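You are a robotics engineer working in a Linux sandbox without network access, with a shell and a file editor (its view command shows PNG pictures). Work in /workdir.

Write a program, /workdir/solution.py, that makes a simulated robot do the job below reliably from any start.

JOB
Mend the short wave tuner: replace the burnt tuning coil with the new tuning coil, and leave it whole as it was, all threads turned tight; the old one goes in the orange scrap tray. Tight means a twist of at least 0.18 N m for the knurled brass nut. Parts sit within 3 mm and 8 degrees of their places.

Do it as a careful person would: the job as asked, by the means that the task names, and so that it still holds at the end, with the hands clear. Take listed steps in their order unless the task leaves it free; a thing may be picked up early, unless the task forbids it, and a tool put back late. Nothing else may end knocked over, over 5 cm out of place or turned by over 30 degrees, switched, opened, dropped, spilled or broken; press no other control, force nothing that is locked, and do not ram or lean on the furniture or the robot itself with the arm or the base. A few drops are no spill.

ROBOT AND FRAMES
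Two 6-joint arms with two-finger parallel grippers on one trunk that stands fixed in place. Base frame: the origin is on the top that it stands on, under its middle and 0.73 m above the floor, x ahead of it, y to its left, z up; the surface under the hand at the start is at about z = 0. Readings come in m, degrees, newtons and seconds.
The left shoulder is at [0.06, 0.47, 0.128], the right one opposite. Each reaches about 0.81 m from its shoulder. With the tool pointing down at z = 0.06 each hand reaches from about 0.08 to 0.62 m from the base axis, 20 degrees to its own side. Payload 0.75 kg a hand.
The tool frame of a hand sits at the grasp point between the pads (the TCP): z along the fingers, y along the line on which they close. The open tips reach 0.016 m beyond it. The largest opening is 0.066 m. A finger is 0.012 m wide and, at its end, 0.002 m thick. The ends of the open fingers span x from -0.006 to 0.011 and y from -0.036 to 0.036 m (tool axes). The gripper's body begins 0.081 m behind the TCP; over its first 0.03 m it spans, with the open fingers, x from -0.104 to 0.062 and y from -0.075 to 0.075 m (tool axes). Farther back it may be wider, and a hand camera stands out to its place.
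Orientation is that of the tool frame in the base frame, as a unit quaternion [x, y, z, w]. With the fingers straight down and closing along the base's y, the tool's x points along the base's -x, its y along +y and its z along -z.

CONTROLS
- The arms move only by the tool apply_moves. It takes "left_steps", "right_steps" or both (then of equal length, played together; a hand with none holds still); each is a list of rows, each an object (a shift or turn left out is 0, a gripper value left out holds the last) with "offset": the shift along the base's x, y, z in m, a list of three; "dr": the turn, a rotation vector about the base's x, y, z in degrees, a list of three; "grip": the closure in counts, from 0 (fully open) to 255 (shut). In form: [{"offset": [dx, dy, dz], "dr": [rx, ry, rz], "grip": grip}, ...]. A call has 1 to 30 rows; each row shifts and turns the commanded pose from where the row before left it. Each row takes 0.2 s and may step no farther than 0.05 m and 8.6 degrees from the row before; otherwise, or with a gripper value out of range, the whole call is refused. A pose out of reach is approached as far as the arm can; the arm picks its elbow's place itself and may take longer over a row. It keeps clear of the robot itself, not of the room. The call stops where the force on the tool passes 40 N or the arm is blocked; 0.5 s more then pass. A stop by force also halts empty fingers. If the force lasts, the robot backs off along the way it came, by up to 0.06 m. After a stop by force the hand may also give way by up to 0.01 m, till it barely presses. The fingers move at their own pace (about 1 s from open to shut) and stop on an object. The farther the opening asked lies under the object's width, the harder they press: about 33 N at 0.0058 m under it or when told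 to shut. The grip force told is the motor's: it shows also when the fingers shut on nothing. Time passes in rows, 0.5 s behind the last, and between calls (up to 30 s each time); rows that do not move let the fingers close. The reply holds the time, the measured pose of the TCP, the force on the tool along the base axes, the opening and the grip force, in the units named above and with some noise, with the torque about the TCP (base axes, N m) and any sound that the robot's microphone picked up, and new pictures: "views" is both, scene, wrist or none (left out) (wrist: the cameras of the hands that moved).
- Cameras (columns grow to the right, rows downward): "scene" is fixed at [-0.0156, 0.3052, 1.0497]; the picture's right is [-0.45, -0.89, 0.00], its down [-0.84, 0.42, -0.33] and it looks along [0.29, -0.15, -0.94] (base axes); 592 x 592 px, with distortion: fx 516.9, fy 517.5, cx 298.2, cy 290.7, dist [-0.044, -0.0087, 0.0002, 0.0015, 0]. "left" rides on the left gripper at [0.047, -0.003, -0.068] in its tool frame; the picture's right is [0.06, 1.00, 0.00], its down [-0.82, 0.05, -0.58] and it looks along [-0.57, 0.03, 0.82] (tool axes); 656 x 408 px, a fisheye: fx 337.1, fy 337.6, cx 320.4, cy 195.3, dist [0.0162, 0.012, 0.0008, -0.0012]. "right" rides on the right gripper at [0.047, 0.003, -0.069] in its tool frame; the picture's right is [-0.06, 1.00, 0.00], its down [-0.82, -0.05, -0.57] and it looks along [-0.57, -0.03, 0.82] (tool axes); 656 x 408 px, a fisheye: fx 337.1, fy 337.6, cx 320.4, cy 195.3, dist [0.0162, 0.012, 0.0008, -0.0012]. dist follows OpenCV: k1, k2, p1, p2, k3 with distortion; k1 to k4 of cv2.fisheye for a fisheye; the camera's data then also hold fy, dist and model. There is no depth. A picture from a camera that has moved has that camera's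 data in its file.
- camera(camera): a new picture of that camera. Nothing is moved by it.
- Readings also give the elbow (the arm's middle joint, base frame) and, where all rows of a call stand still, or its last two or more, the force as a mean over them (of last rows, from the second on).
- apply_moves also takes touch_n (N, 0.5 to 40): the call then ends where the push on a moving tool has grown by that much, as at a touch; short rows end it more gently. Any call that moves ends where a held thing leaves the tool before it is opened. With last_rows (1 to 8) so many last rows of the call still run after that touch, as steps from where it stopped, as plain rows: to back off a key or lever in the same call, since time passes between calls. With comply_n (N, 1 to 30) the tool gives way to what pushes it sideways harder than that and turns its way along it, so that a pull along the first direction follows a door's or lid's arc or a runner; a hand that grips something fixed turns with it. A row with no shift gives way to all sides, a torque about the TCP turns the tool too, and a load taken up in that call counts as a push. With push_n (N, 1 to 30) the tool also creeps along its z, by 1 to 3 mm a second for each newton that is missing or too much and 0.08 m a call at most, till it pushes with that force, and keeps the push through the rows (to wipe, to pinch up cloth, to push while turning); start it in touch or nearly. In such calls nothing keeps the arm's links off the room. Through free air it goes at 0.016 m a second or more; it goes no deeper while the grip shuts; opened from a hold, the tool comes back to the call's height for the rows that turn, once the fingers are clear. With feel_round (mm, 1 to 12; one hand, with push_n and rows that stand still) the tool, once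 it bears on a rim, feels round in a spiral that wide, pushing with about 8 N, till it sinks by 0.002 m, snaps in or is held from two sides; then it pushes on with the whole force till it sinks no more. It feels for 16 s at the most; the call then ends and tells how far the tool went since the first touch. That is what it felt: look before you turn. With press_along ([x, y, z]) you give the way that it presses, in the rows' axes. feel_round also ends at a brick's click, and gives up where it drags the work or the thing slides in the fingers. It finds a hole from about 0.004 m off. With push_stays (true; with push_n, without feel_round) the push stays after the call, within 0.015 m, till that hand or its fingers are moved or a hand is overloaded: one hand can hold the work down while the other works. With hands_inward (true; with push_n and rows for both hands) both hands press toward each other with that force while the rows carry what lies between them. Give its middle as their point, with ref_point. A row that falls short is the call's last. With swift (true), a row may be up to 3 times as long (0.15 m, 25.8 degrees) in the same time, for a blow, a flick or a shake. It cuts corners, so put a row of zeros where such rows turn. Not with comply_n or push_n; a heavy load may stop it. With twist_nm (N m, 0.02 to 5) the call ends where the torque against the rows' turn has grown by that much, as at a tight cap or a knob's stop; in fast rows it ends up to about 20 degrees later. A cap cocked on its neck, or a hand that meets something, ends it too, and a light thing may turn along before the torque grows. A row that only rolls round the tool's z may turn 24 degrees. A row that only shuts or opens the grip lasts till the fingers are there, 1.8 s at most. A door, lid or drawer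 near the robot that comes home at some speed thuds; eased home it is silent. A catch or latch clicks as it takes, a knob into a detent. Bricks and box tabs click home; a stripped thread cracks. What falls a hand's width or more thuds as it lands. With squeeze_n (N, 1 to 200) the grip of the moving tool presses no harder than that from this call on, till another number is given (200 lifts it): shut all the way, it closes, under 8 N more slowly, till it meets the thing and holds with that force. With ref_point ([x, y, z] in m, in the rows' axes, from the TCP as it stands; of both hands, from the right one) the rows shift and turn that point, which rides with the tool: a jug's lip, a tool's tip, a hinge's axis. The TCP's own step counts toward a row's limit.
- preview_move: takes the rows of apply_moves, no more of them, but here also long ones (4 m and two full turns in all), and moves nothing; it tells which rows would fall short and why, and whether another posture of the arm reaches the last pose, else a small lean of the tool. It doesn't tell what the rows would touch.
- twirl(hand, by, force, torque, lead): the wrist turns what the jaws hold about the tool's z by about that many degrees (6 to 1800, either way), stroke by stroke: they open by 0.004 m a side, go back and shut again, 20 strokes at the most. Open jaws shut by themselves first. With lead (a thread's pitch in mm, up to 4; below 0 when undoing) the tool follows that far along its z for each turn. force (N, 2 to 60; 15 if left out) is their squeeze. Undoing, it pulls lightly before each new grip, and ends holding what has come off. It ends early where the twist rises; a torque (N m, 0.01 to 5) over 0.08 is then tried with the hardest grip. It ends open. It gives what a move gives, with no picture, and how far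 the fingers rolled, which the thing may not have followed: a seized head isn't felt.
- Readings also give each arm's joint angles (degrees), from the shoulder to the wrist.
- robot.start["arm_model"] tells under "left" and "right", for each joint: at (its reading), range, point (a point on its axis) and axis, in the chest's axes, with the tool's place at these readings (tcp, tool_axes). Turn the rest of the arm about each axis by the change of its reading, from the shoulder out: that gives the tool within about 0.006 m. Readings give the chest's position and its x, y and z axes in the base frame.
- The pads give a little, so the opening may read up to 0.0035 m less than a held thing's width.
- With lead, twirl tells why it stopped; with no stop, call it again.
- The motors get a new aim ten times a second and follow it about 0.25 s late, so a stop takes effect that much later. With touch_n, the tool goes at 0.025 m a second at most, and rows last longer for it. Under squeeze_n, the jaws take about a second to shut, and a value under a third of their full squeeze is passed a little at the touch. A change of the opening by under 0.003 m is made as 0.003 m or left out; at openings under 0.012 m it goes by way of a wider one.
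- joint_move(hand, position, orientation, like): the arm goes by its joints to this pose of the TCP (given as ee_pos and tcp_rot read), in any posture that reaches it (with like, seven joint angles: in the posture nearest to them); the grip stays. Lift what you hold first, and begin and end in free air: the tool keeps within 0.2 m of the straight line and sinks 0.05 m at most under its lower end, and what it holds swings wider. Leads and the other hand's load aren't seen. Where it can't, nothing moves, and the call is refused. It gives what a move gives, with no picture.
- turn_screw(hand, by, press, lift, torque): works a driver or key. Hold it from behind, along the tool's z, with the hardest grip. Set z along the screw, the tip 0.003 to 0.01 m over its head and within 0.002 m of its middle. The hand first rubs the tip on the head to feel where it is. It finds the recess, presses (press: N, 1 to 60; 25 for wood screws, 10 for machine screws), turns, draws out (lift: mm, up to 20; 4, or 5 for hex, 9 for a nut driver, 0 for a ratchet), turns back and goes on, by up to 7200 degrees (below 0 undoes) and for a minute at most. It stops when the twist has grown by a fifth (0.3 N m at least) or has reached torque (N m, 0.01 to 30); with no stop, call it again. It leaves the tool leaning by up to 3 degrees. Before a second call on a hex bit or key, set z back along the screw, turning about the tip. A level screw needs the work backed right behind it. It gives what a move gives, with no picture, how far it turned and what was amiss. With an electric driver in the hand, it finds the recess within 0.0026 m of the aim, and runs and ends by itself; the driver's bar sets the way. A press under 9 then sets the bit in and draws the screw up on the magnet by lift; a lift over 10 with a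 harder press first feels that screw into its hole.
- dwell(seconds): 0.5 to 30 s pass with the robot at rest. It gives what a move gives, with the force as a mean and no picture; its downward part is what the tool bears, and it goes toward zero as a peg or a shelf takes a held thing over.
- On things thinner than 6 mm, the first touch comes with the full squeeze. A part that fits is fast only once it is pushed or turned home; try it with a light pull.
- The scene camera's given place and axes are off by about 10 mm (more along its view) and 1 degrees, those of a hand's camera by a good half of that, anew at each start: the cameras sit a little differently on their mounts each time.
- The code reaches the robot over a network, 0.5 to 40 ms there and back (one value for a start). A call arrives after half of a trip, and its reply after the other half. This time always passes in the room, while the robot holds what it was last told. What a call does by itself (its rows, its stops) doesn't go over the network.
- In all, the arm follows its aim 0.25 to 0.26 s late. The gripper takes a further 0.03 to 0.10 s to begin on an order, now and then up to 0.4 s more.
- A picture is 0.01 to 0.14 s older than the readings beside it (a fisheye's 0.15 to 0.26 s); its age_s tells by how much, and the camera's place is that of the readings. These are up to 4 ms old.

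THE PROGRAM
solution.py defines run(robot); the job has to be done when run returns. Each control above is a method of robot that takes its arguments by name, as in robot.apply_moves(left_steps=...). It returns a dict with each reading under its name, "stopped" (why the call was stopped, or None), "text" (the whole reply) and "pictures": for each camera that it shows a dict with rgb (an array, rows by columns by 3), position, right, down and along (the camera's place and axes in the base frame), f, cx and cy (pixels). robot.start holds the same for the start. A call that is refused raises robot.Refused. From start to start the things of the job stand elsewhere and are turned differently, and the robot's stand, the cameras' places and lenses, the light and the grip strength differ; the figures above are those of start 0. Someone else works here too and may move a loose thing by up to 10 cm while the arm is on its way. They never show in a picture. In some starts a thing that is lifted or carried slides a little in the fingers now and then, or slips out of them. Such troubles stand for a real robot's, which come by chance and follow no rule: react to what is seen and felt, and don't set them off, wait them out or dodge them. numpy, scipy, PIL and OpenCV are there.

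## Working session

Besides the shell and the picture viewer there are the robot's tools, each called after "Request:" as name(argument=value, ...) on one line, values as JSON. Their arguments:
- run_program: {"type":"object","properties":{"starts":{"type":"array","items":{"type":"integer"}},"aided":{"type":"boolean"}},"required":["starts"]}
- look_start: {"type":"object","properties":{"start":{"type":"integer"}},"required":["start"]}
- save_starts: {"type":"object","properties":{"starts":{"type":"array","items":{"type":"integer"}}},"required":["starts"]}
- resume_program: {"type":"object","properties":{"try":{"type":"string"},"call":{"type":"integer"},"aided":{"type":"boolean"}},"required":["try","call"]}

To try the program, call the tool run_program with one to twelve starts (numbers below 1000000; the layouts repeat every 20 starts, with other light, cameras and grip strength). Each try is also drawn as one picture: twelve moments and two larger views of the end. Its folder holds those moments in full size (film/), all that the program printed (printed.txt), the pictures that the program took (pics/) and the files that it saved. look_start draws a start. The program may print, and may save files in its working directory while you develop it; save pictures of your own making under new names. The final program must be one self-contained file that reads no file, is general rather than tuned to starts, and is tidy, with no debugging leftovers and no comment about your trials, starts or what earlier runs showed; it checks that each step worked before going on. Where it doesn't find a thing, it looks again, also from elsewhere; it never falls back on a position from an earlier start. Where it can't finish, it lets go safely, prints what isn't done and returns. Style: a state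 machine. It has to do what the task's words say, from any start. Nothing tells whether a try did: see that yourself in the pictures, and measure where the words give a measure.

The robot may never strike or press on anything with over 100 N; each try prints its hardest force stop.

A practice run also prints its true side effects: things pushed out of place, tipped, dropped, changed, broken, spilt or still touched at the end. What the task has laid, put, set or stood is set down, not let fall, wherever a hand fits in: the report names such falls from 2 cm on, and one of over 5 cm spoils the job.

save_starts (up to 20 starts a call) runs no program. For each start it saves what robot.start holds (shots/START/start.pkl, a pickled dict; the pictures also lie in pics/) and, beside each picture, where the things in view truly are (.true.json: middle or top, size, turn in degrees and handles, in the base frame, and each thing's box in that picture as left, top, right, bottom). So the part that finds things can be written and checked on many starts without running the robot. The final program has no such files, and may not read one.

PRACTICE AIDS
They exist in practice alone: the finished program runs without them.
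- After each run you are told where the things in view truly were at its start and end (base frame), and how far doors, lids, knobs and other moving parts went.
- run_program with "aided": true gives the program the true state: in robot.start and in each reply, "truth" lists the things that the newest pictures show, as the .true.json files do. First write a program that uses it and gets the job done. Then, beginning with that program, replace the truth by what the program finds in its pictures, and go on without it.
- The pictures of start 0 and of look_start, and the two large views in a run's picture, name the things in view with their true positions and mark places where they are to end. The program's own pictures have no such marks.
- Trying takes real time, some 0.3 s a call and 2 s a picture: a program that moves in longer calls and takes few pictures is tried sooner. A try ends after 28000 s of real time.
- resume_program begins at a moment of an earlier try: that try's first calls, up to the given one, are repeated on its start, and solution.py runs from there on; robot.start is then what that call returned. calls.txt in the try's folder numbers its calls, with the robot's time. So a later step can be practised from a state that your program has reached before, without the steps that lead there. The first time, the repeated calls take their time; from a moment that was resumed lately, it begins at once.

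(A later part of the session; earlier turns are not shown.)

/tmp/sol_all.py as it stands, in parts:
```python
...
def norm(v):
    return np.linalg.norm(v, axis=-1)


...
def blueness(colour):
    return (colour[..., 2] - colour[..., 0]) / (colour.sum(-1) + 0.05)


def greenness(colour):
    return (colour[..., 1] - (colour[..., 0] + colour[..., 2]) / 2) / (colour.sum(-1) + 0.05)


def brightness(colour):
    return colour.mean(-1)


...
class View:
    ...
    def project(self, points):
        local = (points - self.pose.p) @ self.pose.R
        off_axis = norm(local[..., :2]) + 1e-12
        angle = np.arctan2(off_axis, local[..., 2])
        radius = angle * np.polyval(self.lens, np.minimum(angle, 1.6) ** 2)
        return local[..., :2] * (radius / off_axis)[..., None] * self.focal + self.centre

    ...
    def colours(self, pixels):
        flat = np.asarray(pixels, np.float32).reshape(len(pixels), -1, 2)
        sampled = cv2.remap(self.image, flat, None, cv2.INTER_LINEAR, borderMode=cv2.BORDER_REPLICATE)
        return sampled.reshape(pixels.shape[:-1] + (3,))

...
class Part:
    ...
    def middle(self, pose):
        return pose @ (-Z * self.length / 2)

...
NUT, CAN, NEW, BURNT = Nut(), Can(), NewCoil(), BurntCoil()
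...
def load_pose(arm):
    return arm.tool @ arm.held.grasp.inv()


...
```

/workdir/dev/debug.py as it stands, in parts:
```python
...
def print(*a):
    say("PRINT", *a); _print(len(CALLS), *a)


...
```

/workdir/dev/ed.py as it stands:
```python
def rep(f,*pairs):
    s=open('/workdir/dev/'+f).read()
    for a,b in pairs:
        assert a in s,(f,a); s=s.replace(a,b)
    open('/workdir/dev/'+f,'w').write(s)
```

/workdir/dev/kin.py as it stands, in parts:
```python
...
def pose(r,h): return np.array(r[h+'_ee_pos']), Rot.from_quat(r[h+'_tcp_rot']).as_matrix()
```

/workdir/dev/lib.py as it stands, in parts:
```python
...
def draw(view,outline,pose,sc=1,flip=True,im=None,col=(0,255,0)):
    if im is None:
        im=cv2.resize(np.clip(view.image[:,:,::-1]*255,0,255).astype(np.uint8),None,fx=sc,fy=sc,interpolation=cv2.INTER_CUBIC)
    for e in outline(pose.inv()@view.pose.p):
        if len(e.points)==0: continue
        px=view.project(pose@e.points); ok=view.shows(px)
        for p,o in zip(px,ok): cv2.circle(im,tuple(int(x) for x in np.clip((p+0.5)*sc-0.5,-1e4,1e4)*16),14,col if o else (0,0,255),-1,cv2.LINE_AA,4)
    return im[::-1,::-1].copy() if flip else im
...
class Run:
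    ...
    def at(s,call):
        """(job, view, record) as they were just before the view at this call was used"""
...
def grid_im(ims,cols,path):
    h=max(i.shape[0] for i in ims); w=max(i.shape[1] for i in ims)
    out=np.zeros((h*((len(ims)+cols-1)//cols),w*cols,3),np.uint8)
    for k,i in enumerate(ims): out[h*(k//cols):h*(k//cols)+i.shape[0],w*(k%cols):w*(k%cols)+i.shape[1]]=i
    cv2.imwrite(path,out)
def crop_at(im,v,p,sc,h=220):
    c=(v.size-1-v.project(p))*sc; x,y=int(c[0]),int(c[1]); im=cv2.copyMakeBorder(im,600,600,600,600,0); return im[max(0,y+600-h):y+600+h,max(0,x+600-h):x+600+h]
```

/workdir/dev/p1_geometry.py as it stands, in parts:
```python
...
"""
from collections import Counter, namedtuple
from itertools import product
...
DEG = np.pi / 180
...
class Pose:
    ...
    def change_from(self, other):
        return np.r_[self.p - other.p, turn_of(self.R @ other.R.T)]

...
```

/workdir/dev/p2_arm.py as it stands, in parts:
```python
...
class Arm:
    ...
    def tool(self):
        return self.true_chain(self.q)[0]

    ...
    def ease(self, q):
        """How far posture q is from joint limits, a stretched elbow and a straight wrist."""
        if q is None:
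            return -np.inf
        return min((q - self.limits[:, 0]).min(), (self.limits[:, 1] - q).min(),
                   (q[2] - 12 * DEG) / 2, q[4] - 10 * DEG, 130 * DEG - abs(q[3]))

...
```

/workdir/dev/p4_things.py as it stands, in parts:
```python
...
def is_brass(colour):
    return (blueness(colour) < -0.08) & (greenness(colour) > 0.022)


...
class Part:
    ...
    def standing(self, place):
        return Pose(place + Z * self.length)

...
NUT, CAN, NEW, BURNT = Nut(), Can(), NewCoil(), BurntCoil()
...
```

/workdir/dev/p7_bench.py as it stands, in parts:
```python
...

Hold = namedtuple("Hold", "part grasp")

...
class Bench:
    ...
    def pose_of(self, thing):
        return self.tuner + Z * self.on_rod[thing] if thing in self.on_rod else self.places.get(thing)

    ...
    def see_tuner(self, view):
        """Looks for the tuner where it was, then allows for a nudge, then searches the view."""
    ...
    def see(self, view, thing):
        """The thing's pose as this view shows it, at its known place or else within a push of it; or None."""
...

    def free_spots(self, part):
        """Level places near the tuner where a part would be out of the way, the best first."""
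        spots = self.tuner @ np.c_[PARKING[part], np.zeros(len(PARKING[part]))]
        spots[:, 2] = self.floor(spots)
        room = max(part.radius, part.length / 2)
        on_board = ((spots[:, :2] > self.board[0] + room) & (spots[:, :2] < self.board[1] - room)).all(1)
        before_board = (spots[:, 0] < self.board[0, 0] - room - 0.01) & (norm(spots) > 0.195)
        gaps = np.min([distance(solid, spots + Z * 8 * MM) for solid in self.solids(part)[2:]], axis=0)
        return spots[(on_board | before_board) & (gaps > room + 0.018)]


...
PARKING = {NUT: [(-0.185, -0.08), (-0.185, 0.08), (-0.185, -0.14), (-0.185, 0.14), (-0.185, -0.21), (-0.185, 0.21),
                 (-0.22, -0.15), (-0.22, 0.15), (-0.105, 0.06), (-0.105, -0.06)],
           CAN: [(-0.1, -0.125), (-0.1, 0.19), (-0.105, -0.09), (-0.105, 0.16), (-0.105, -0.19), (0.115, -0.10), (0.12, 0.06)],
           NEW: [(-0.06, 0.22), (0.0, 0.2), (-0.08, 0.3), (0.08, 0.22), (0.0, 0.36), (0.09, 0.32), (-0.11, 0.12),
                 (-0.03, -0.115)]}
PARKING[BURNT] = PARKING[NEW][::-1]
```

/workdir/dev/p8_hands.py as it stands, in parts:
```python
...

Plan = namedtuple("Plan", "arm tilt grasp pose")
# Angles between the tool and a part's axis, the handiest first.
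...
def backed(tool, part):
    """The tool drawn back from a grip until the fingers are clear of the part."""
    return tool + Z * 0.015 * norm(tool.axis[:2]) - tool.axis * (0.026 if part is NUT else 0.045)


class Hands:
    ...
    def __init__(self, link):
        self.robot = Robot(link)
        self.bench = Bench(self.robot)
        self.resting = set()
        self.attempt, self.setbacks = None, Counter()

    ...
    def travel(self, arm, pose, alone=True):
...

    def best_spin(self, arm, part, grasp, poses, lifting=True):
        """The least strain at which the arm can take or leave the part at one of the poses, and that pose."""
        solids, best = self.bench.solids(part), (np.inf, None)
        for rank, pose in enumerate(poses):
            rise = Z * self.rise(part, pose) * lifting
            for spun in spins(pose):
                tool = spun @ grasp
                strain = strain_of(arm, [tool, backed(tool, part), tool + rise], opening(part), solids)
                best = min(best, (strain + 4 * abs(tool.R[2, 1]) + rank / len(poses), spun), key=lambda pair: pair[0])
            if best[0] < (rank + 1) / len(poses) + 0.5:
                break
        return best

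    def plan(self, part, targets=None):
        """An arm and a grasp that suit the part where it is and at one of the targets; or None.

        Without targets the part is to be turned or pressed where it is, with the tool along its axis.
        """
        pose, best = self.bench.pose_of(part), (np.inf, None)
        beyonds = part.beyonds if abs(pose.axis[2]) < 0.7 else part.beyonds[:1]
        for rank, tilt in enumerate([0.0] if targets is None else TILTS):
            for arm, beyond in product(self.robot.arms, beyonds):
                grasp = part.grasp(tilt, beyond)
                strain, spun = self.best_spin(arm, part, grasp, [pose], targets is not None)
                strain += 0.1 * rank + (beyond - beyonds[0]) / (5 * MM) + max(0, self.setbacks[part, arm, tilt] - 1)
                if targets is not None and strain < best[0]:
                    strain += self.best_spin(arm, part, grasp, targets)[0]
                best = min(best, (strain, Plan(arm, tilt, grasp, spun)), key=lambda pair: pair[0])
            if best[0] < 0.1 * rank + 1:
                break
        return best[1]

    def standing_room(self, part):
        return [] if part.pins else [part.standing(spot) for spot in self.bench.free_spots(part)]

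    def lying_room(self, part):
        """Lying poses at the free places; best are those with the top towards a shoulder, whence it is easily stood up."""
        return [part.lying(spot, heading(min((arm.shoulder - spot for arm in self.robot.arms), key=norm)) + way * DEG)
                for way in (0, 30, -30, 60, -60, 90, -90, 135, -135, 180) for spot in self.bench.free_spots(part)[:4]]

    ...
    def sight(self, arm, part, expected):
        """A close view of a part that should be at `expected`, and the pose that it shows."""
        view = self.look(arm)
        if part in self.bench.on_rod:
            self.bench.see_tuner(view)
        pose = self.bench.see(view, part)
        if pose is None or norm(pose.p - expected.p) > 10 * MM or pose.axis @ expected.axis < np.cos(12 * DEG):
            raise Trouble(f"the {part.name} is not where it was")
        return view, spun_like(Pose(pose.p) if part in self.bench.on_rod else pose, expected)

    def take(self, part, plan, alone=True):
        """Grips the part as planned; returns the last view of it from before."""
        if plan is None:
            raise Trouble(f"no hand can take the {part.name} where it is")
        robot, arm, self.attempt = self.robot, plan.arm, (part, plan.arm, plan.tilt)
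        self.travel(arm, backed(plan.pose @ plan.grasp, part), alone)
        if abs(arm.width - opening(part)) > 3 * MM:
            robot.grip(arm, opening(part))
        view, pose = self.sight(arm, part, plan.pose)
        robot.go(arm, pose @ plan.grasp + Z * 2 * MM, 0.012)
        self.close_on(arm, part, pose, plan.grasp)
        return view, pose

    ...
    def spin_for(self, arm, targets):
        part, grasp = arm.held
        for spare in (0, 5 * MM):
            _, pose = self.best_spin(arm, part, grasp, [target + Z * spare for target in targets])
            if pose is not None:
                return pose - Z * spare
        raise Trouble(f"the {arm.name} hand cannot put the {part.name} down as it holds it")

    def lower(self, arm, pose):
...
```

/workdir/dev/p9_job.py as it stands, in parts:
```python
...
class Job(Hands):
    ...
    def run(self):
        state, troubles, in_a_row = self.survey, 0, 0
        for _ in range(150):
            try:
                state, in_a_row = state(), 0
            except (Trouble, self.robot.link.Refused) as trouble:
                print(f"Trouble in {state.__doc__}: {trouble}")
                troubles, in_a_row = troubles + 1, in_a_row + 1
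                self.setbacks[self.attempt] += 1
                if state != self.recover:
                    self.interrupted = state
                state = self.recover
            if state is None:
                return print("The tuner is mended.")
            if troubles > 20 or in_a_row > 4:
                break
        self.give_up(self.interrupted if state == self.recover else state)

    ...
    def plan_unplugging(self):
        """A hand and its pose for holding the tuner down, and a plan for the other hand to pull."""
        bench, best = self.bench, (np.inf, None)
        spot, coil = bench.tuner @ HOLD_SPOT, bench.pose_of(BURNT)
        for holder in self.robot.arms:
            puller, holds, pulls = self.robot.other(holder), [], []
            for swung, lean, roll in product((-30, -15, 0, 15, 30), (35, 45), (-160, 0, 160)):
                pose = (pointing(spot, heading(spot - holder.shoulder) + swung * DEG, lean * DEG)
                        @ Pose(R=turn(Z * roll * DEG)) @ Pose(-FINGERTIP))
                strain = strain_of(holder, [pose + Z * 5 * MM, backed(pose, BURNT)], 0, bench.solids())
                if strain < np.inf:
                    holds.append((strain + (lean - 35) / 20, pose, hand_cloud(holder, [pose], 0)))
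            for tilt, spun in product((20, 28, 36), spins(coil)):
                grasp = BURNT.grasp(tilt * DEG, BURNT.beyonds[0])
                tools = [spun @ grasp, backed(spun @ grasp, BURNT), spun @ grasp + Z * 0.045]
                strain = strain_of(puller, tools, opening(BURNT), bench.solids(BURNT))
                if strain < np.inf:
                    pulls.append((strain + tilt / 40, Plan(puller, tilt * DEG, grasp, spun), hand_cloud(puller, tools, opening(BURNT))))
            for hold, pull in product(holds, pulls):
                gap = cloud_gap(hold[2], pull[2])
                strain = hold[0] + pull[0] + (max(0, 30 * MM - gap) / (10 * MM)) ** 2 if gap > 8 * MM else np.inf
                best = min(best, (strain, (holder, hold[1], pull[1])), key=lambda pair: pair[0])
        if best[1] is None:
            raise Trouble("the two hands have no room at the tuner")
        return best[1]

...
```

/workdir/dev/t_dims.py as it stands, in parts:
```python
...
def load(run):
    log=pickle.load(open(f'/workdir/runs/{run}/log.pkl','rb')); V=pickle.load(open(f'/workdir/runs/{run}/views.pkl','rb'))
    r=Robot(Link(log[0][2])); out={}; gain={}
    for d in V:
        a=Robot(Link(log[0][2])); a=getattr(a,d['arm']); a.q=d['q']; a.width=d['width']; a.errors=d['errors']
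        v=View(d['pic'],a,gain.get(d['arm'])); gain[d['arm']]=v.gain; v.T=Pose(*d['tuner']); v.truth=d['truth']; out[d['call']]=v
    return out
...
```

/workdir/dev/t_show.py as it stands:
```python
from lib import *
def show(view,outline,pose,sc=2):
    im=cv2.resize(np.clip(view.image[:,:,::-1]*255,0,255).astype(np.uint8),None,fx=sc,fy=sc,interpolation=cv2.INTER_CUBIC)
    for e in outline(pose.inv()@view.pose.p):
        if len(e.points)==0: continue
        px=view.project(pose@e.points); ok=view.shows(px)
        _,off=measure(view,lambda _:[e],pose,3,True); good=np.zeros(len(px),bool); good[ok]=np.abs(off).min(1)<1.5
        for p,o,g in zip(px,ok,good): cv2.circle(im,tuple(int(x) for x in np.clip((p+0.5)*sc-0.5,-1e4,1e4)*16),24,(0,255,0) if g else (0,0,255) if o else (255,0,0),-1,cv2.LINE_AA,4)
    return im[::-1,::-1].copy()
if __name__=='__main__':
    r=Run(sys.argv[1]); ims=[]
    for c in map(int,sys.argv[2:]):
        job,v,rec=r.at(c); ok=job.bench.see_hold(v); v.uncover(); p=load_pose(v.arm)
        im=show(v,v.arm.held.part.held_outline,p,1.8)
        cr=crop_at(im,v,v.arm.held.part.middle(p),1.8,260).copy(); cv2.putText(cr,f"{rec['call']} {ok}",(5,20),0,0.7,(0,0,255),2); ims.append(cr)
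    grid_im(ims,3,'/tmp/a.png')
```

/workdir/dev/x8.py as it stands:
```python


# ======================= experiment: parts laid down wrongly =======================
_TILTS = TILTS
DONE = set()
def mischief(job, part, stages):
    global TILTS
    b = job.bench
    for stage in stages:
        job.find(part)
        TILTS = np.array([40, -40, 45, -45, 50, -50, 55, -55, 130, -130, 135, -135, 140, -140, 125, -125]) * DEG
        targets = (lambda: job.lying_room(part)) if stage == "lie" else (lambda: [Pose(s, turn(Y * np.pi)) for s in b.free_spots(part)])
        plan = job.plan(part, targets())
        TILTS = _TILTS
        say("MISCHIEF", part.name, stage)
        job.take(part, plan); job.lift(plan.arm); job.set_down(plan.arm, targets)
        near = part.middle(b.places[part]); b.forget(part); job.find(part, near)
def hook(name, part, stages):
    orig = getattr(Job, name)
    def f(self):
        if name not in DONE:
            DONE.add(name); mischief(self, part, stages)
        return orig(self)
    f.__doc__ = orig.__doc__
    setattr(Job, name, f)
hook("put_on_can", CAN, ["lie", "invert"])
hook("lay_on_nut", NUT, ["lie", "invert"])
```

```bash
cd /workdir; grep "plan nut\|!!\|PRINT" runs/024_start17/log.txt | awk '$1>505' | cut -c1-200; python3 - <<'E'
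import pickle,numpy as np
d=pickle.load(open('/workdir/runs/024_start17/views.pkl','rb'))
print(d['start']['arm_model']['right']['range'])
E
dev/L 024_start13 496 510 190;  dev/L 024_start13 555 900 150 | grep -v "view\|exert\|roll\|settle\|tuner" | head -70
```

```text
 506 plan nut ('right', -55, array([  22.9,  -11. ,  157.2,   46.1,   48.2, -135.6]))
 506 PRINT Trouble in putting the nut on the rod: the right hand did not get where it had to go
 515 plan nut ('right', -62, array([  29.8,  -14.8,  156.7,   39.7,   44.5, -123.2]))
 516 !! ["right hand out of reach, approached as far as the arm can: row 4 (row 4: the arm would meet the robot's body; short by 0.003 m and 0.0 degrees)"]
 516 PRINT Trouble in putting the nut on the rod: the right hand did not get where it had to go
 524 plan nut ('right', -62, array([  29. ,  -14.5,  156.8,   40.5,   44.9, -124.4]))
 525 !! ["right hand out of reach, approached as far as the arm can: row 3 (row 3: the arm would meet the robot's body; short by 0.007 m and 1.0 degrees)"]
 525 PRINT Trouble in putting the nut on the rod: the right hand did not get where it had to go
 535 plan nut ('right', -55, array([  22.7,  -10.8,  157.3,   46.4,   48.3, -135.8]))
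 535 PRINT Trouble in putting the nut on the rod: the right hand did not get where it had to go
 544 plan nut ('right', 55, array([ 22.8, -10.8, 157.1,  46.1,  48.4,  44.5]))
 545 !! ["right hand out of reach, approached as far as the arm can: row 20 (row 20: the arm would meet the robot's body; short by 0.002 m and 7.0 degrees)"]
 545 PRINT Trouble in putting the nut on the rod: the right hand did not get where it had to go
 553 plan nut ('right', 55, array([ 22.6, -10.7, 157.2,  46.3,  48.5,  44.4]))
 554 !! ["right hand out of reach, approached as far as the arm can: row 20 (row 20: the arm would meet the robot's body; short by 0.002 m and 7.0 degrees)"]
 554 PRINT Trouble in putting the nut on the rod: the right hand did not get where it had to go
 562 plan nut ('right', 62, array([ 30.1, -14.5, 156.5,  39.7,  44.5,  57.5]))
 563 !! ["right hand out of reach, approached as far as the arm can: row 27 (row 27: the arm would meet the robot's body; short by 0.001 m and 3.0 degrees)"]
 563 PRINT Trouble in putting the nut on the rod: the right hand did not get where it had to go
 573 plan nut ('right', 62, array([ 29.5, -14.4, 156.6,  40.1,  44.7,  56.9]))
 591 PRINT Trouble in putting the nut on the rod: the fingers do not get round the nut
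 601 plan nut ('right', 48, array([ 16.6,  -5.7, 157.1,  50.4,  52.7,  34.1]))
 602 !! ["right hand out of reach, approached as far as the arm can: row 27 (row 27: the arm would meet the robot's body; short by 0.001 m and 3.0 degrees)"]
 602 PRINT Trouble in putting the nut on the rod: the right hand did not get where it had to go
 612 plan nut ('right', 48, array([ 15.1,  -5. , 157.3,  51.2,  53.5,  32.4]))
 613 !! ["right hand out of reach, approached as far as the arm can: row 17 (row 17: the arm would meet the robot's body; short by 0.001 m and 7.0 degrees)"]
 613 PRINT Trouble in putting the nut on the rod: the right hand did not get where it had to go
 621 plan nut ('right', -48, array([  15.5,   -5.2,  157.2,   51. ,   53.3, -147.1]))
 621 PRINT Trouble in putting the nut on the rod: the right hand did not get where it had to go
 630 plan nut ('right', -48, array([  15.1,   -4.7,  156.9,   50.7,   53.9, -147.9]))
 630 PRINT Trouble in putting the nut on the rod: the right hand did not get where it had to go
 639 plan nut ('right', -55, array([  21.5,   -9.9,  156.9,   46.6,   49.5, -137.2]))
 639 PRINT Trouble in putting the nut on the rod: the right hand did not get where it had to go
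 648 plan nut ('right', 55, array([ 21.4,  -9.7, 156.8,  46.5,  49.6,  42.6]))
 649 !! ["right hand out of reach, approached as far as the arm can: row 19 (row 19: the arm would meet the robot's body; short by 0.001 m and 4.0 degrees)"]
 649 PRINT Trouble in putting the nut on the rod: the right hand did not get where it had to go
 657 plan nut ('right', -62, array([  28.6,  -14.2,  156.6,   40.5,   45.4, -124.4]))
 657 PRINT Trouble in putting the nut on the rod: the right hand did not get where it had to go
 666 plan nut ('right', 62, array([ 29.6, -14.2, 156.2,  39.5,  45.1,  56.8]))
 667 !! ["right hand out of reach, approached as far as the arm can: row 27 (row 27: the arm would meet the robot's body; short by 0.001 m and 3.0 degrees)"]
 667 PRINT Trouble in putting the nut on the rod: the right hand did not get where it had to go
 675 plan nut ('right', 48, array([ 14.8,  -4.2, 156.9,  51. ,  54.2,  31.7]))
 676 !! ["right hand out of reach, approached as far as the arm can: row 19 (row 19: the arm would meet the robot's body; short by 0.002 m and 7.0 degrees)"]
 676 PRINT Trouble in putting the nut on the rod: the right hand did not get where it had to go
 684 plan nut ('right', -48, array([  16.2,   -4.9,  156.7,   50.3,   53.3, -146.6]))
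 684 PRINT Trouble in putting the nut on the rod: the right hand did not get where it had to go
 693 plan nut ('right', -55, array([  22.3,  -10. ,  156.7,   46. ,   49.1, -135.8]))
 694 !! ["right hand out of reach, approached as far as the arm can: row 5 (row 5: the arm would meet the robot's body; short by 0.012 m and 2.0 degrees)"]
 694 PRINT Trouble in putting the nut on the rod: the right hand did not get where it had to go
 704 plan nut ('right', -62, array([  30.1,  -14.3,  156.2,   39.1,   44.9, -121.7]))
 705 !! ["right hand out of reach, approached as far as the arm can: row 3 (row 3: the arm would meet the robot's body; short by 0.005 m and 0.0 degrees)"]
 705 PRINT Trouble in putting the nut on the rod: the right hand did not get where it had to go
 709 PRINT Not done: putting the nut on the rod, and the steps after it.
[[-175.0, 175.0], [-104.0, 70.0], [0.0, 0.0], [2.0, 178.0], [-175.0, 175.0], [-105.0, 126.0], [-175.0, 175.0]]
 496   tuner True 1 135/0.96 rod moved in view [-1.4 -0.1  0. ] err [2.1 0.2 0. ] tilt 0/0
 496   see can 97/0.77 [345.  -42.5 128.1] rod err [ 1.1 -0.4  0.1] tilt 0/0
 499   see scrap tray 29/0.88 [ 347.6 -281.7   -0. ]  err [ 2.6 -0.7  0. ] tilt 0/0
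 499   see nut 38/0.53 [ 158.9 -121.    13.3]  err [ 2.1  1.  -0.2] tilt 1/0
 499 plan nut ('right', -40, array([ 54.8,  23.5, 110.5,  38. ,  67.9,  48.1]))
 499 MISCHIEF nut lie
 503   see nut 4/0.05 None  
 503 PRINT Trouble in putting the nut on the rod: the nut is not where it was
 503 STATE recover
 503 STATE lay_on_nut
 508   see nut 42/0.58 [ 159.  -120.5   13.3]  err [ 2.2  1.4 -0.2] tilt 1/0
 508 plan nut ('right', 0, array([ 75.2,  13.7, 115.1,  -2.3,  51. ,  76.8]))
 555 STATE lay_on_nut
 559   see nut 65/0.90 [344.5 -42.6 146.6] rod err [ 0.6 -0.6  0.1] tilt 0/0
 559 STATE tighten_nut
 559 plan nut ('right', 0, array([56.8, 33.2, 56. , -0.9, 90.7, -0.3]))
 563   see nut 63/0.88 [344.  -42.9 147.5] rod err [-0. -1.  1.] tilt 1/0
 566 gripped r w 25.3 up 0.6 tw -0.01 load [  0.2   0.3 147.5]
 571   see nut 65/0.90 [344.7 -42.8 147.6] rod err [ 0.8 -0.8  1.1] tilt 1/0
 576 gripped r w 25.3 up 0.9 tw 0.03 load [  0.1   0.4 147.6]
 615   see nut 63/0.88 [344.5 -42.4 146.8] rod err [ 0.6 -0.4  1.3] tilt 1/0
 617 gripped r w 23.5 up 0.9 tw 0.03 load [ -0.1  -0.  146.8]
 657   see nut 63/0.88 [344.3 -42.8 145.6] rod err [ 0.3 -0.7  0.1] tilt 1/0
 659 gripped r w 25.1 up 1.6 tw -0.07 load [  0.1   0.4 145.6]
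 699   see nut 64/0.89 [344.5 -42.9 144.9] rod err [ 0.6 -0.9  0.4] tilt 1/0
 702 gripped r w 25.3 up -0.4 tw -0.03 load [ -0.1   0.7 144.9]
 741   see nut 65/0.90 [344.3 -42.8 143.9] rod err [ 0.4 -0.7  0.4] tilt 1/0
 744 gripped r w 24.2 up -0.8 tw 0.09 load [ -0.    0.3 143.9]
 783   see nut 63/0.86 [344.6 -42.7 143.3] rod err [ 0.7 -0.6  0.8] tilt 1/0
 786 gripped r w 25.3 up 0.1 tw -0.00 load [  0.1   0.5 143.3]
 825   see nut 64/0.89 [344.2 -42.8 142.1] rod err [ 0.2 -0.7  0.6] tilt 1/0
 829 gripped r w 24.2 up -0.4 tw -0.02 load [ -0.1   0.4 142.1]
 868   see nut 65/0.89 [344.1 -42.6 141.4] rod err [ 0.2 -0.6 -0.1] tilt 1/0
 869 gripped r w 25.3 up -0.6 tw -0.07 load [ -0.1  -0.1 141.4]
 887 PRINT The nut took 0.28 N m after 6.0 turns.
 890 STATE check_work
 894   see nut 61/0.84 [343.8 -43.3 141.6] rod err [-0.3 -1.4  1.1] tilt 1/0
```

View /workdir/runs/024_start17/film.png

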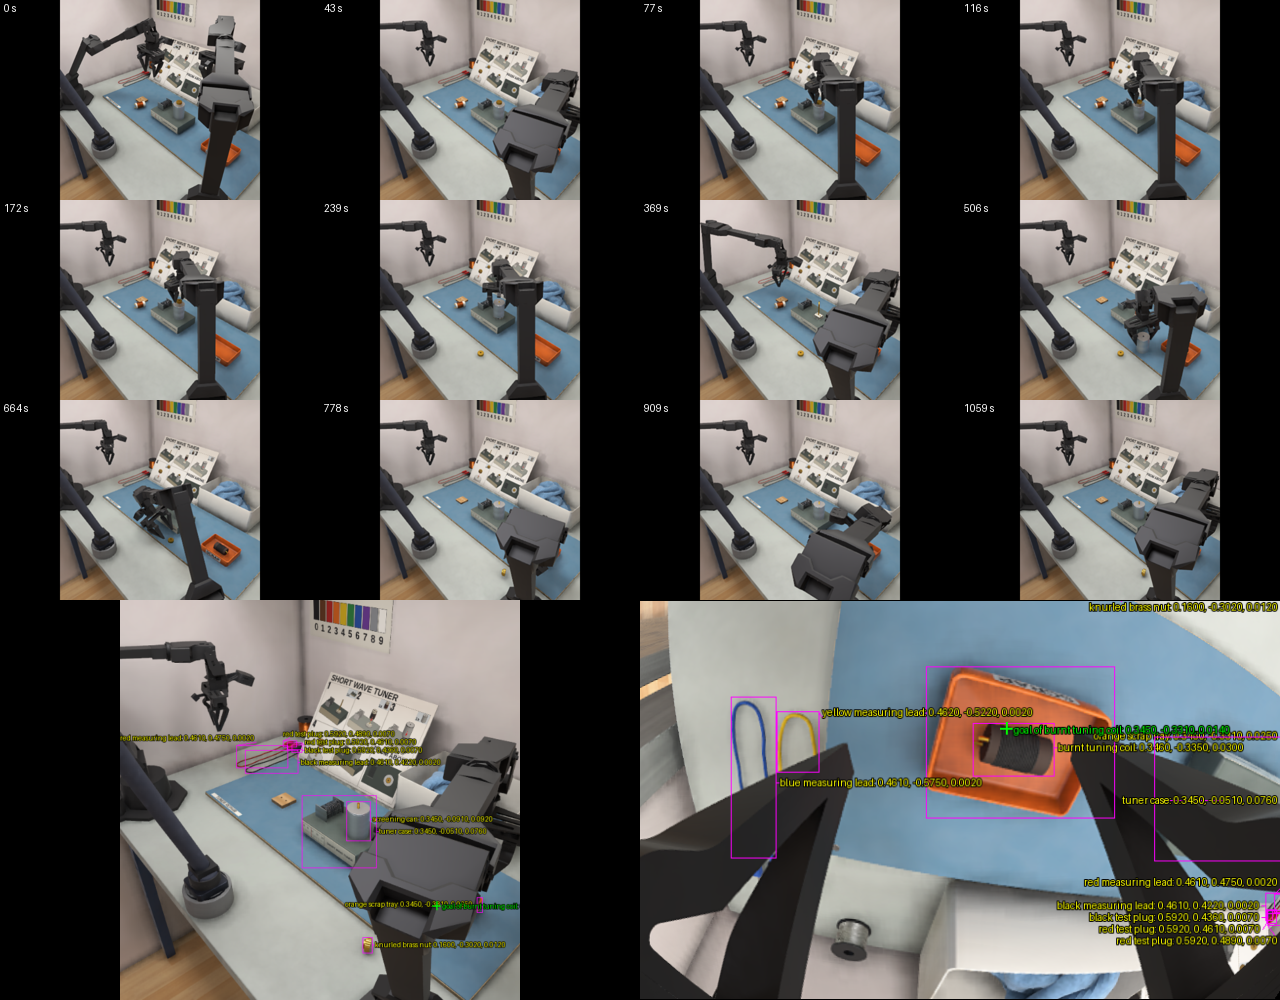

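```bash
cd /workdir/dev; cat > t_b.py <<'E'
from t_show import *
ims=[]
for name,calls in (('024_start13',(499,503,508,512,515,518)),('024_start17',(402,406,430,433,444,468))):
  r=Run(name)
  for c in calls:
    job,v,rec=r.at(c)
    p=job.bench.places.get(NUT) or (load_pose(v.arm) if v.arm.held else None)
    if p is None:
        job2,_,_=r.at(c+3); p=job2.bench.places.get(NUT)
    sc=min(6,max(2,28*norm(v.pose.p-p.p)))
    im=draw(v,lambda e:[],p,sc)
    px=v.project(NUT.middle(p)); col=v.colours(px[None]+np.array([[0,0],[0,8],[0,-8],[8,0]]))
    print(name,rec['call'],v.gain,col.round(2).tolist(),blueness(col).round(2),greenness(col).round(3))
    cr=crop_at(im,v,NUT.middle(p),sc,190).copy(); cv2.putText(cr,f"{rec['call']}",(5,20),0,0.7,(0,0,255),2); ims.append(cr)
grid_im(ims,4,'/tmp/a.png')
E
python3 t_b.py
```

```text
024_start13 499 [1.02 1.08 1.11] [[0.9700000286102295, 0.9900000095367432, 0.6399999856948853], [0.28999999165534973, 0.20000000298023224, 0.029999999329447746], [1.0, 1.0299999713897705, 0.6399999856948853], [1.0099999904632568, 1.0299999713897705, 0.6299999952316284]] [-0.12 -0.47 -0.13 -0.14] [0.07 0.07 0.08 0.08]
024_start13 503 [1.32 1.39 1.4 ] [[0.6000000238418579, 0.4699999988079071, 0.28999999165534973], [1.3200000524520874, 1.3899999856948853, 1.399999976158142], [0.6499999761581421, 0.47999998927116394, 0.20000000298023224], [1.3200000524520874, 1.3899999856948853, 1.3899999856948853]] [-0.22  0.02 -0.32  0.02] [0.02 0.01 0.04 0.01]
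024_start13 508 [1.06 1.12 1.14] [[0.20999999344348907, 0.10999999940395355, 0.0], [0.8500000238418579, 0.7900000214576721, 0.5], [1.0099999904632568, 1.0299999713897705, 0.6399999856948853], [1.0199999809265137, 1.0199999809265137, 0.6000000238418579]] [-0.57 -0.16 -0.14 -0.15] [0.01 0.05 0.08 0.08]
024_start13 512 [1.06 1.11 1.13] [[0.3100000023841858, 0.23000000417232513, 0.07000000029802322], [0.20999999344348907, 0.1599999964237213, 0.05000000074505806], [0.41999998688697815, 0.30000001192092896, 0.07999999821186066], [0.5099999904632568, 0.3700000047683716, 0.10999999940395355]] [-0.36 -0.36 -0.4  -0.38] [0.06 0.06 0.06 0.06]
024_start13 512 [1.06 1.11 1.13] [[0.3100000023841858, 0.23000000417232513, 0.07000000029802322], [0.20999999344348907, 0.1599999964237213, 0.05000000074505806], [0.41999998688697815, 0.30000001192092896, 0.07999999821186066], [0.5099999904632568, 0.3700000047683716, 0.10999999940395355]] [-0.36 -0.36 -0.4  -0.38] [0.06 0.06 0.06 0.06]
024_start13 512 [1.06 1.11 1.13] [[0.3100000023841858, 0.23000000417232513, 0.07000000029802322], [0.20999999344348907, 0.1599999964237213, 0.05000000074505806], [0.41999998688697815, 0.30000001192092896, 0.07999999821186066], [0.5099999904632568, 0.3700000047683716, 0.10999999940395355]] [-0.36 -0.36 -0.4  -0.38] [0.06 0.06 0.06 0.06]
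024_start17 402 [1.12 1.16 1.21] [[0.3400000035762787, 0.25999999046325684, 0.15000000596046448], [1.0, 1.0, 0.6399999856948853], [1.0, 0.9800000190734863, 0.5600000023841858], [1.0, 0.9599999785423279, 0.5199999809265137]] [-0.23 -0.13 -0.17 -0.19] [0.01 0.07 0.08 0.08]
024_start17 406 [1.19 1.21 1.26] [[0.949999988079071, 0.8799999952316284, 0.47999998927116394], [0.9900000095367432, 0.949999988079071, 0.5099999904632568], [0.3100000023841858, 0.23999999463558197, 0.18000000715255737], [1.0, 0.9399999976158142, 0.49000000953674316]] [-0.2  -0.19 -0.17 -0.2 ] [ 0.07  0.08 -0.01  0.08]
024_start17 430 [1.03 1.07 1.12] [[0.6100000143051147, 0.4699999988079071, 0.10999999940395355], [0.8399999737739563, 0.7099999785423279, 0.25999999046325684], [0.6000000238418579, 0.47999998927116394, 0.14000000059604645], [1.0099999904632568, 0.9200000166893005, 0.4699999988079071]] [-0.4  -0.31 -0.36 -0.22] [0.09 0.08 0.09 0.08]
024_start17 433 [1.04 1.07 1.12] [[0.5299999713897705, 0.41999998688697815, 0.12999999523162842], [0.6399999856948853, 0.5, 0.1599999964237213], [0.10999999940395355, 0.05000000074505806, 0.0], [0.5299999713897705, 0.41999998688697815, 0.12999999523162842]] [-0.35 -0.36 -0.53 -0.35] [ 0.08  0.07 -0.03  0.08]
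024_start17 444 [1.49 1.5  1.55] [[0.3400000035762787, 0.2199999988079071, 0.05999999865889549], [0.6499999761581421, 0.5, 0.1599999964237213], [0.3499999940395355, 0.2199999988079071, 0.03999999910593033], [0.3700000047683716, 0.25999999046325684, 0.07000000029802322]] [-0.42 -0.36 -0.48 -0.4 ] [0.03 0.07 0.04 0.05]
024_start17 468 [1.22 1.25 1.3 ] [[0.07999999821186066, 0.03999999910593033, 0.0], [0.6399999856948853, 0.5400000214576721, 0.20000000298023224], [1.0, 0.8100000023841858, 0.28999999165534973], [1.0299999713897705, 0.8600000143051147, 0.33000001311302185]] [-0.47 -0.31 -0.33 -0.31] [0.   0.08 0.08 0.08]
```

View /tmp/a.png

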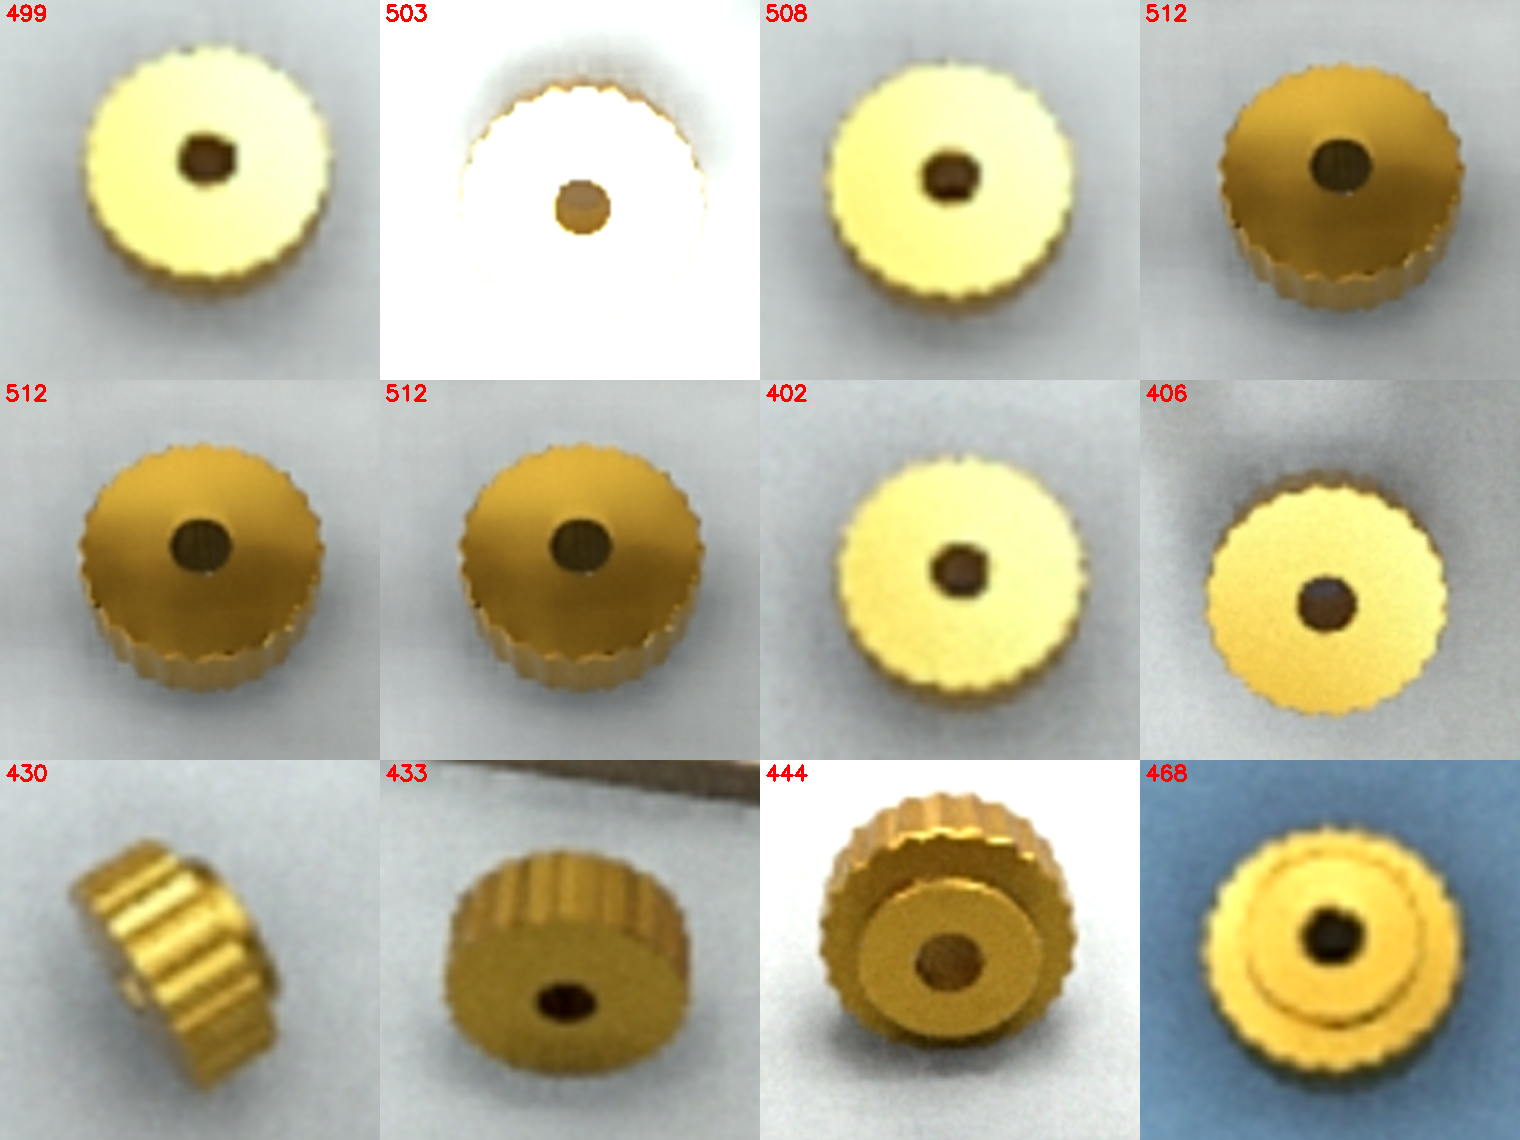

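```bash
cd /workdir/dev; cat t_chain.py t_plan.py; python3 - <<'E'
from ed import rep
rep('p2_arm.py',
("""        \"\"\"How far posture q is from joint limits, a stretched elbow and a straight wrist.\"\"\"""","""        \"\"\"How far posture q is from joint limits, a stretched or folded elbow and a straight wrist.\"\"\""""),
("(q[2] - 12 * DEG) / 2, q[4]","(q[2] - 12 * DEG) / 2, 153 * DEG - q[2], q[4]"))
rep('p4_things.py',
("""    return (blueness(colour) < -0.08) & (greenness(colour) > 0.022)
""","""    return (blueness(colour) < np.where(brightness(colour) > 0.85, -0.025, -0.08)) & (greenness(colour) > 0.022)
"""))
rep('p8_hands.py',
("self.attempt, self.setbacks = None, Counter()","self.attempt, self.setbacks = None, []"),
(" + max(0, self.setbacks[part, arm, tilt] - 1)",""),
("Plan(arm, tilt, grasp, spun))","Plan(arm, grasp, spun))"),
('"arm tilt grasp pose"','"arm grasp pose"'),
("robot, arm, self.attempt = self.robot, plan.arm, (part, plan.arm, plan.tilt)\n        self.travel(arm, backed(plan.pose @ plan.grasp, part), alone)",
 "robot, arm, self.attempt = self.robot, plan.arm, plan.pose @ plan.grasp\n        self.travel(arm, backed(self.attempt, part), alone)"),
("""                best = min(best, (strain + 4 * abs(tool.R[2, 1]) + rank / len(poses), spun), key=lambda pair: pair[0])
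""","""                strain += 4 * abs(tool.R[2, 1]) + rank / len(poses) + self.reluctance(tool)
                best = min(best, (strain, spun), key=lambda pair: pair[0])
"""),
("""    def best_spin(""","""    def reluctance(self, tool):
        \"\"\"Grows once more than one attempt with the tool at about this pose has come to nothing.\"\"\"
        changes = [tool.change_from(failed) / np.repeat([0.04, 30 * DEG], 3) for failed in self.setbacks]
        return max(0, sum(np.exp(-change @ change) for change in changes) - 1)

    def best_spin("""),
("""        if part in self.bench.on_rod:
            self.bench.see_tuner(view)
        pose = self.bench.see(view, part)
""","""        located = part in self.bench.on_rod and self.bench.see_tuner(view)
        pose = self.bench.see(view, part) or (self.bench.pose_of(part) if located else None)
"""),
("""            if pose is not None:
                return pose - Z * spare
""","""            if pose is not None:
                self.attempt = pose @ grasp
                return pose - Z * spare
"""),
("""        return [] if part.pins else [part.standing(spot) for spot in self.bench.free_spots(part)]
""","""        return [] if part.pins else [part.standing(spot) for spot in self.bench.free_spots(part, PARKING[part])]
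"""),
("for spot in self.bench.free_spots(part)[:4]]","for spot in self.bench.free_spots(part, SPARE_ROOM)]"))
rep('p9_job.py',("Plan(puller, tilt * DEG, grasp, spun)","Plan(puller, grasp, spun)"),
("                self.setbacks[self.attempt] += 1\n","                self.note_setback()\n"))
rep('p8_hands.py',("    def reluctance(","""    def note_setback(self):
        if self.attempt:
            self.setbacks.append(self.attempt)
        self.attempt = None

    def reluctance("""))
rep('p1_geometry.py',("Counter, namedtuple","namedtuple"))
rep('p7_bench.py',
("""    def free_spots(self, part):
        \"\"\"Level places near the tuner where a part would be out of the way, the best first.\"\"\"
        spots = self.tuner @ np.c_[PARKING[part], np.zeros(len(PARKING[part]))]
""","""    def free_spots(self, part, spots):
        \"\"\"Those of the spots round the tuner that are level and have room for the part.\"\"\"
        spots = self.tuner @ np.c_[spots, np.zeros(len(spots))]
"""),
("""(0.115, -0.10), (0.12, 0.06)],
           NEW: [(-0.06, 0.22), (0.0, 0.2), (-0.08, 0.3), (0.08, 0.22), (0.0, 0.36), (0.09, 0.32), (-0.11, 0.12),
                 (-0.03, -0.115)]}
PARKING[BURNT] = PARKING[NEW][::-1]
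""","""(0.115, -0.10), (0.12, 0.06)]}
SPARE_ROOM = [(-0.06, 0.22), (-0.03, -0.115), (0.0, 0.2), (0.04, -0.115), (-0.08, 0.3), (-0.1, -0.125), (0.08, 0.22),
              (0.0, 0.36), (0.11, -0.14), (0.09, 0.32), (-0.11, 0.12)]
"""))
rep('x8.py',("b.free_spots(part)]","b.free_spots(part, SPARE_ROOM)]"))
E
grep -n "is_parked\|PARKING" p*.py
```

```text
from t_plan import *
import zlib
def chain(J,part,pose):
    b=J.bench; T=[b.tuner+Z*part.loose]; o=[]
    for k in range(4):
        b.places[part]=pose; p=J.plan(part,T)
        tl=lambda p: f'{p.arm.name[0]}{np.arctan2(p.grasp.axis[0],-p.grasp.axis[2])/DEG:.0f}'
        if p: return True,o+['rod '+tl(p)]
        p=J.plan(part,J.standing_room(part)) or J.plan(part,J.lying_room(part))
        if not p: return False,o+['NONE']
        del b.places[part]
        st=J.best_spin(p.arm,part,p.grasp,[x+Z*5*MM for x in J.standing_room(part)])[1]
        p.arm.held=Hold(part,p.grasp); pose=J.spin_for(p.arm,J.standing_room(part) if st else J.lying_room(part)); p.arm.held=None
        o.append(f"{'stand' if st else 'lie'} {tl(p)} h{heading(pose.axis)/DEG:.0f}")
    return False,o
def free(b,part,pose):
    pts=part.surface(pose); return min(distance(s,pts).min() for s in b.solids(part)[:])>-0.5*MM
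import os
if os.environ.get('P'): PARKING[CAN]=eval(os.environ['P'])
which=sys.argv[1]; n=int(sys.argv[2])
for s in [int(x) for x in sys.argv[3:]]:
    rng=np.random.default_rng(s); J=setup(s); b=J.bench; t0=time.time()
    b.board[:]=[[b.tuner.p[0]-.143,b.tuner.p[1]-.4],[.53,b.tuner.p[1]+.48]]
    p=J.plan(NUT); b.note(NUT,J.best_spin(p.arm,NUT,p.grasp,J.standing_room(NUT))[1])
    p=J.plan(CAN,J.standing_room(CAN)); b.note(CAN,J.best_spin(p.arm,CAN,p.grasp,J.standing_room(CAN))[1])
    b.forget(BURNT); part={'nut':NUT,'can':CAN,'new':NEW}[which]
    if part is not NEW: b.forget(NEW); b.on_rod[NEW]=.118
    if part is NUT: b.forget(CAN); b.on_rod[CAN]=.128
    if part not in b.places: continue
    home=part.middle(b.places[part]); h0=heading(b.places[part].axis); good=0; k=0
    while k<n:
        spot=home*[1,1,0]+level(rng.uniform(0,7))*(rng.uniform(.04,.1) if part is NEW else rng.uniform(0,.06)); spot[2]=b.floor(spot); u=rng.uniform()
        pose=Pose(spot,turn(Y*np.pi)) if u<{NUT:.6,CAN:.15,NEW:0}[part] else part.lying(spot,h0+rng.uniform(-.8,.8) if part is NEW else rng.uniform(0,7))
        if not free(b,part,pose): continue
        k+=1; ok,o=chain(J,part,pose); good+=ok
        if not ok or len(o)>2: print('   ',s,(spot*1e3).round(),'inv' if pose.axis[2]<-.7 else round(heading(pose.axis)/DEG),o)
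    print(s,which,(home*1e3).round(),f'{good}/{n}',f't{time.time()-t0:.0f}',flush=True)
from lib import *
import json,time
def setup(s):
    st=pickle.load(open(f'/workdir/shots/{s}/start.pkl','rb')); J=Job(Link(st)); b=J.bench
    for a in J.robot.arms:
        v=b.view(st['pictures'][a.name],a); b.survey.see_fingers(v); b.see_tuner(v)
    b.board[:]=[[.2,b.tuner.p[1]-.4],[.53,b.tuner.p[1]+.48]]
    for a in J.robot.arms[::-1]:
        v=b.view(st['pictures'][a.name],a)
        for th in (STAND,NEW) if a.name=='left' else (TRAY,): b.see(v,th)
    if NEW in b.places: p=b.places[NEW]; b.places[NEW]=NEW.lying(p@(-Z*.03)*[1,1,0]+Z*.01,heading(p.axis))
    for th in (TRAY,STAND):
        if th in b.places: p=b.places[th]; b.places[th]=upright(p.p*[1,1,0],heading(p.R[:,0]))
    return J
def show(J,part,plan,targets=None):
    if plan is None: return 'NONE'
    a=plan.arm; g=plan.grasp; tilt=np.arctan2(g.axis[0],-g.axis[2])/DEG
    s1,_=J.best_spin(a,part,g,[J.bench.pose_of(part)]); o=f'{a.name[0]} t{tilt:.0f} s{s1:.1f}'
    if targets: 
        s2,p=J.best_spin(a,part,g,targets); o+=f'/{s2:.1f}'
        if part is NEW: o+=f' b{-(g.inv()@(-Z*part.grip_depth))[2]*-1e3:.0f} q{(a.posture(p@g)/DEG)[3:].round()}'
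    return o
if __name__=='__main__':
  for s in [int(x) for x in sys.argv[1:]]:
    J=setup(s); b=J.bench; t0=time.time(); o=f'{s} y{b.tuner.p[1]:.2f} '
    b.board[:]=[[b.tuner.p[0]-.143,b.tuner.p[1]-.4],[.53,b.tuner.p[1]+.48]]
    p=J.plan(NUT); o+='nut '+show(J,NUT,p,J.standing_room(NUT)); b.note(NUT,J.best_spin(p.arm,NUT,p.grasp,J.standing_room(NUT))[1]); o+=f' {b.places[NUT].p*1e3}'
    p=J.plan(CAN,J.standing_room(CAN)); o+=' | can '+show(J,CAN,p,J.standing_room(CAN)); b.note(CAN,J.best_spin(p.arm,CAN,p.grasp,J.standing_room(CAN))[1])
    o+=f' {(b.tuner.inv()@b.places[CAN].p)[:2]}'
    b.forget(BURNT); b.on_rod[NEW]=.118; b.places.pop(NEW,None); print(o)
    for part,spots in ((CAN,[b.places[CAN].p*[1,1,0]+Z*.01,b.tuner@np.array([-.11,-.03,.01])]),(NUT,[b.places[NUT].p*[1,1,0],b.tuner@np.array([-.11,0,.01]),b.tuner@np.array([.1,0,.01]),b.tuner@np.array([-.04,.04,DECK])])):
        T=[b.tuner+Z*part.loose]
        for spot in spots:
            o=f'   {part.name} {spot*1e3}: '
            for nm,pose in [('up',part.standing(spot)),('inv',Pose(spot,turn(Y*np.pi)))]+[(w,part.lying(spot,w*DEG)) for w in (0,90,180,270)]:
                b.places[part]=pose; p=J.plan(part,T); how='rod'
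                if p is None: p=J.plan(part,J.standing_room(part)); how='stand'
                if p is None: p=J.plan(part,J.lying_room(part)); how='lie'
                o+=f'{nm}>'+(f'{how} {p.arm.name[0]}{np.arctan2(p.grasp.axis[0],-p.grasp.axis[2])/DEG:.0f}' if p else 'NONE')+' | '
            print(o,f't{time.time()-t0:.0f}',flush=True)
        b.forget(part); b.on_rod[part]=part.home
p7_bench.py:56:    def is_parked(self, part):
p7_bench.py:57:        return part in self.places and norm((self.tuner.inv() @ part.middle(self.places[part]))[:2] - PARKING[part]).min() < 0.02
p7_bench.py:212:PARKING = {NUT: [(-0.185, -0.08), (-0.185, 0.08), (-0.185, -0.14), (-0.185, 0.14), (-0.185, -0.21), (-0.185, 0.21),
p8_hands.py:179:        return [] if part.pins else [part.standing(spot) for spot in self.bench.free_spots(part, PARKING[part])]
p9_job.py:130:        if self.bench.is_parked(NUT):
p9_job.py:148:        if self.bench.is_parked(CAN):
```

```bash
cd /workdir/dev; (timeout 560 python3 t_chain.py nut 8 17 13 12 0 > /tmp/o1.txt 2>&1 &  timeout 560 python3 t_chain.py can 8 17 13 12 0 > /tmp/o2.txt 2>&1; wait); cat /tmp/o1.txt /tmp/o2.txt
```

```text
17 nut [ 154. -172.    7.] 8/8 t15
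13 nut [ 154. -177.    7.] 8/8 t12
12 nut [158. 160.   7.] 8/8 t14
0 nut [155. 140.   7.] 8/8 t16
    17 [ 289. -184.   10.] 15 ['NONE']
17 can [ 239. -217.   46.] 7/8 t4
13 can [ 239. -164.   46.] 8/8 t3
12 can [ 235. -107.   46.] 8/8 t5
0 can [236. -67.  46.] 8/8 t6
```

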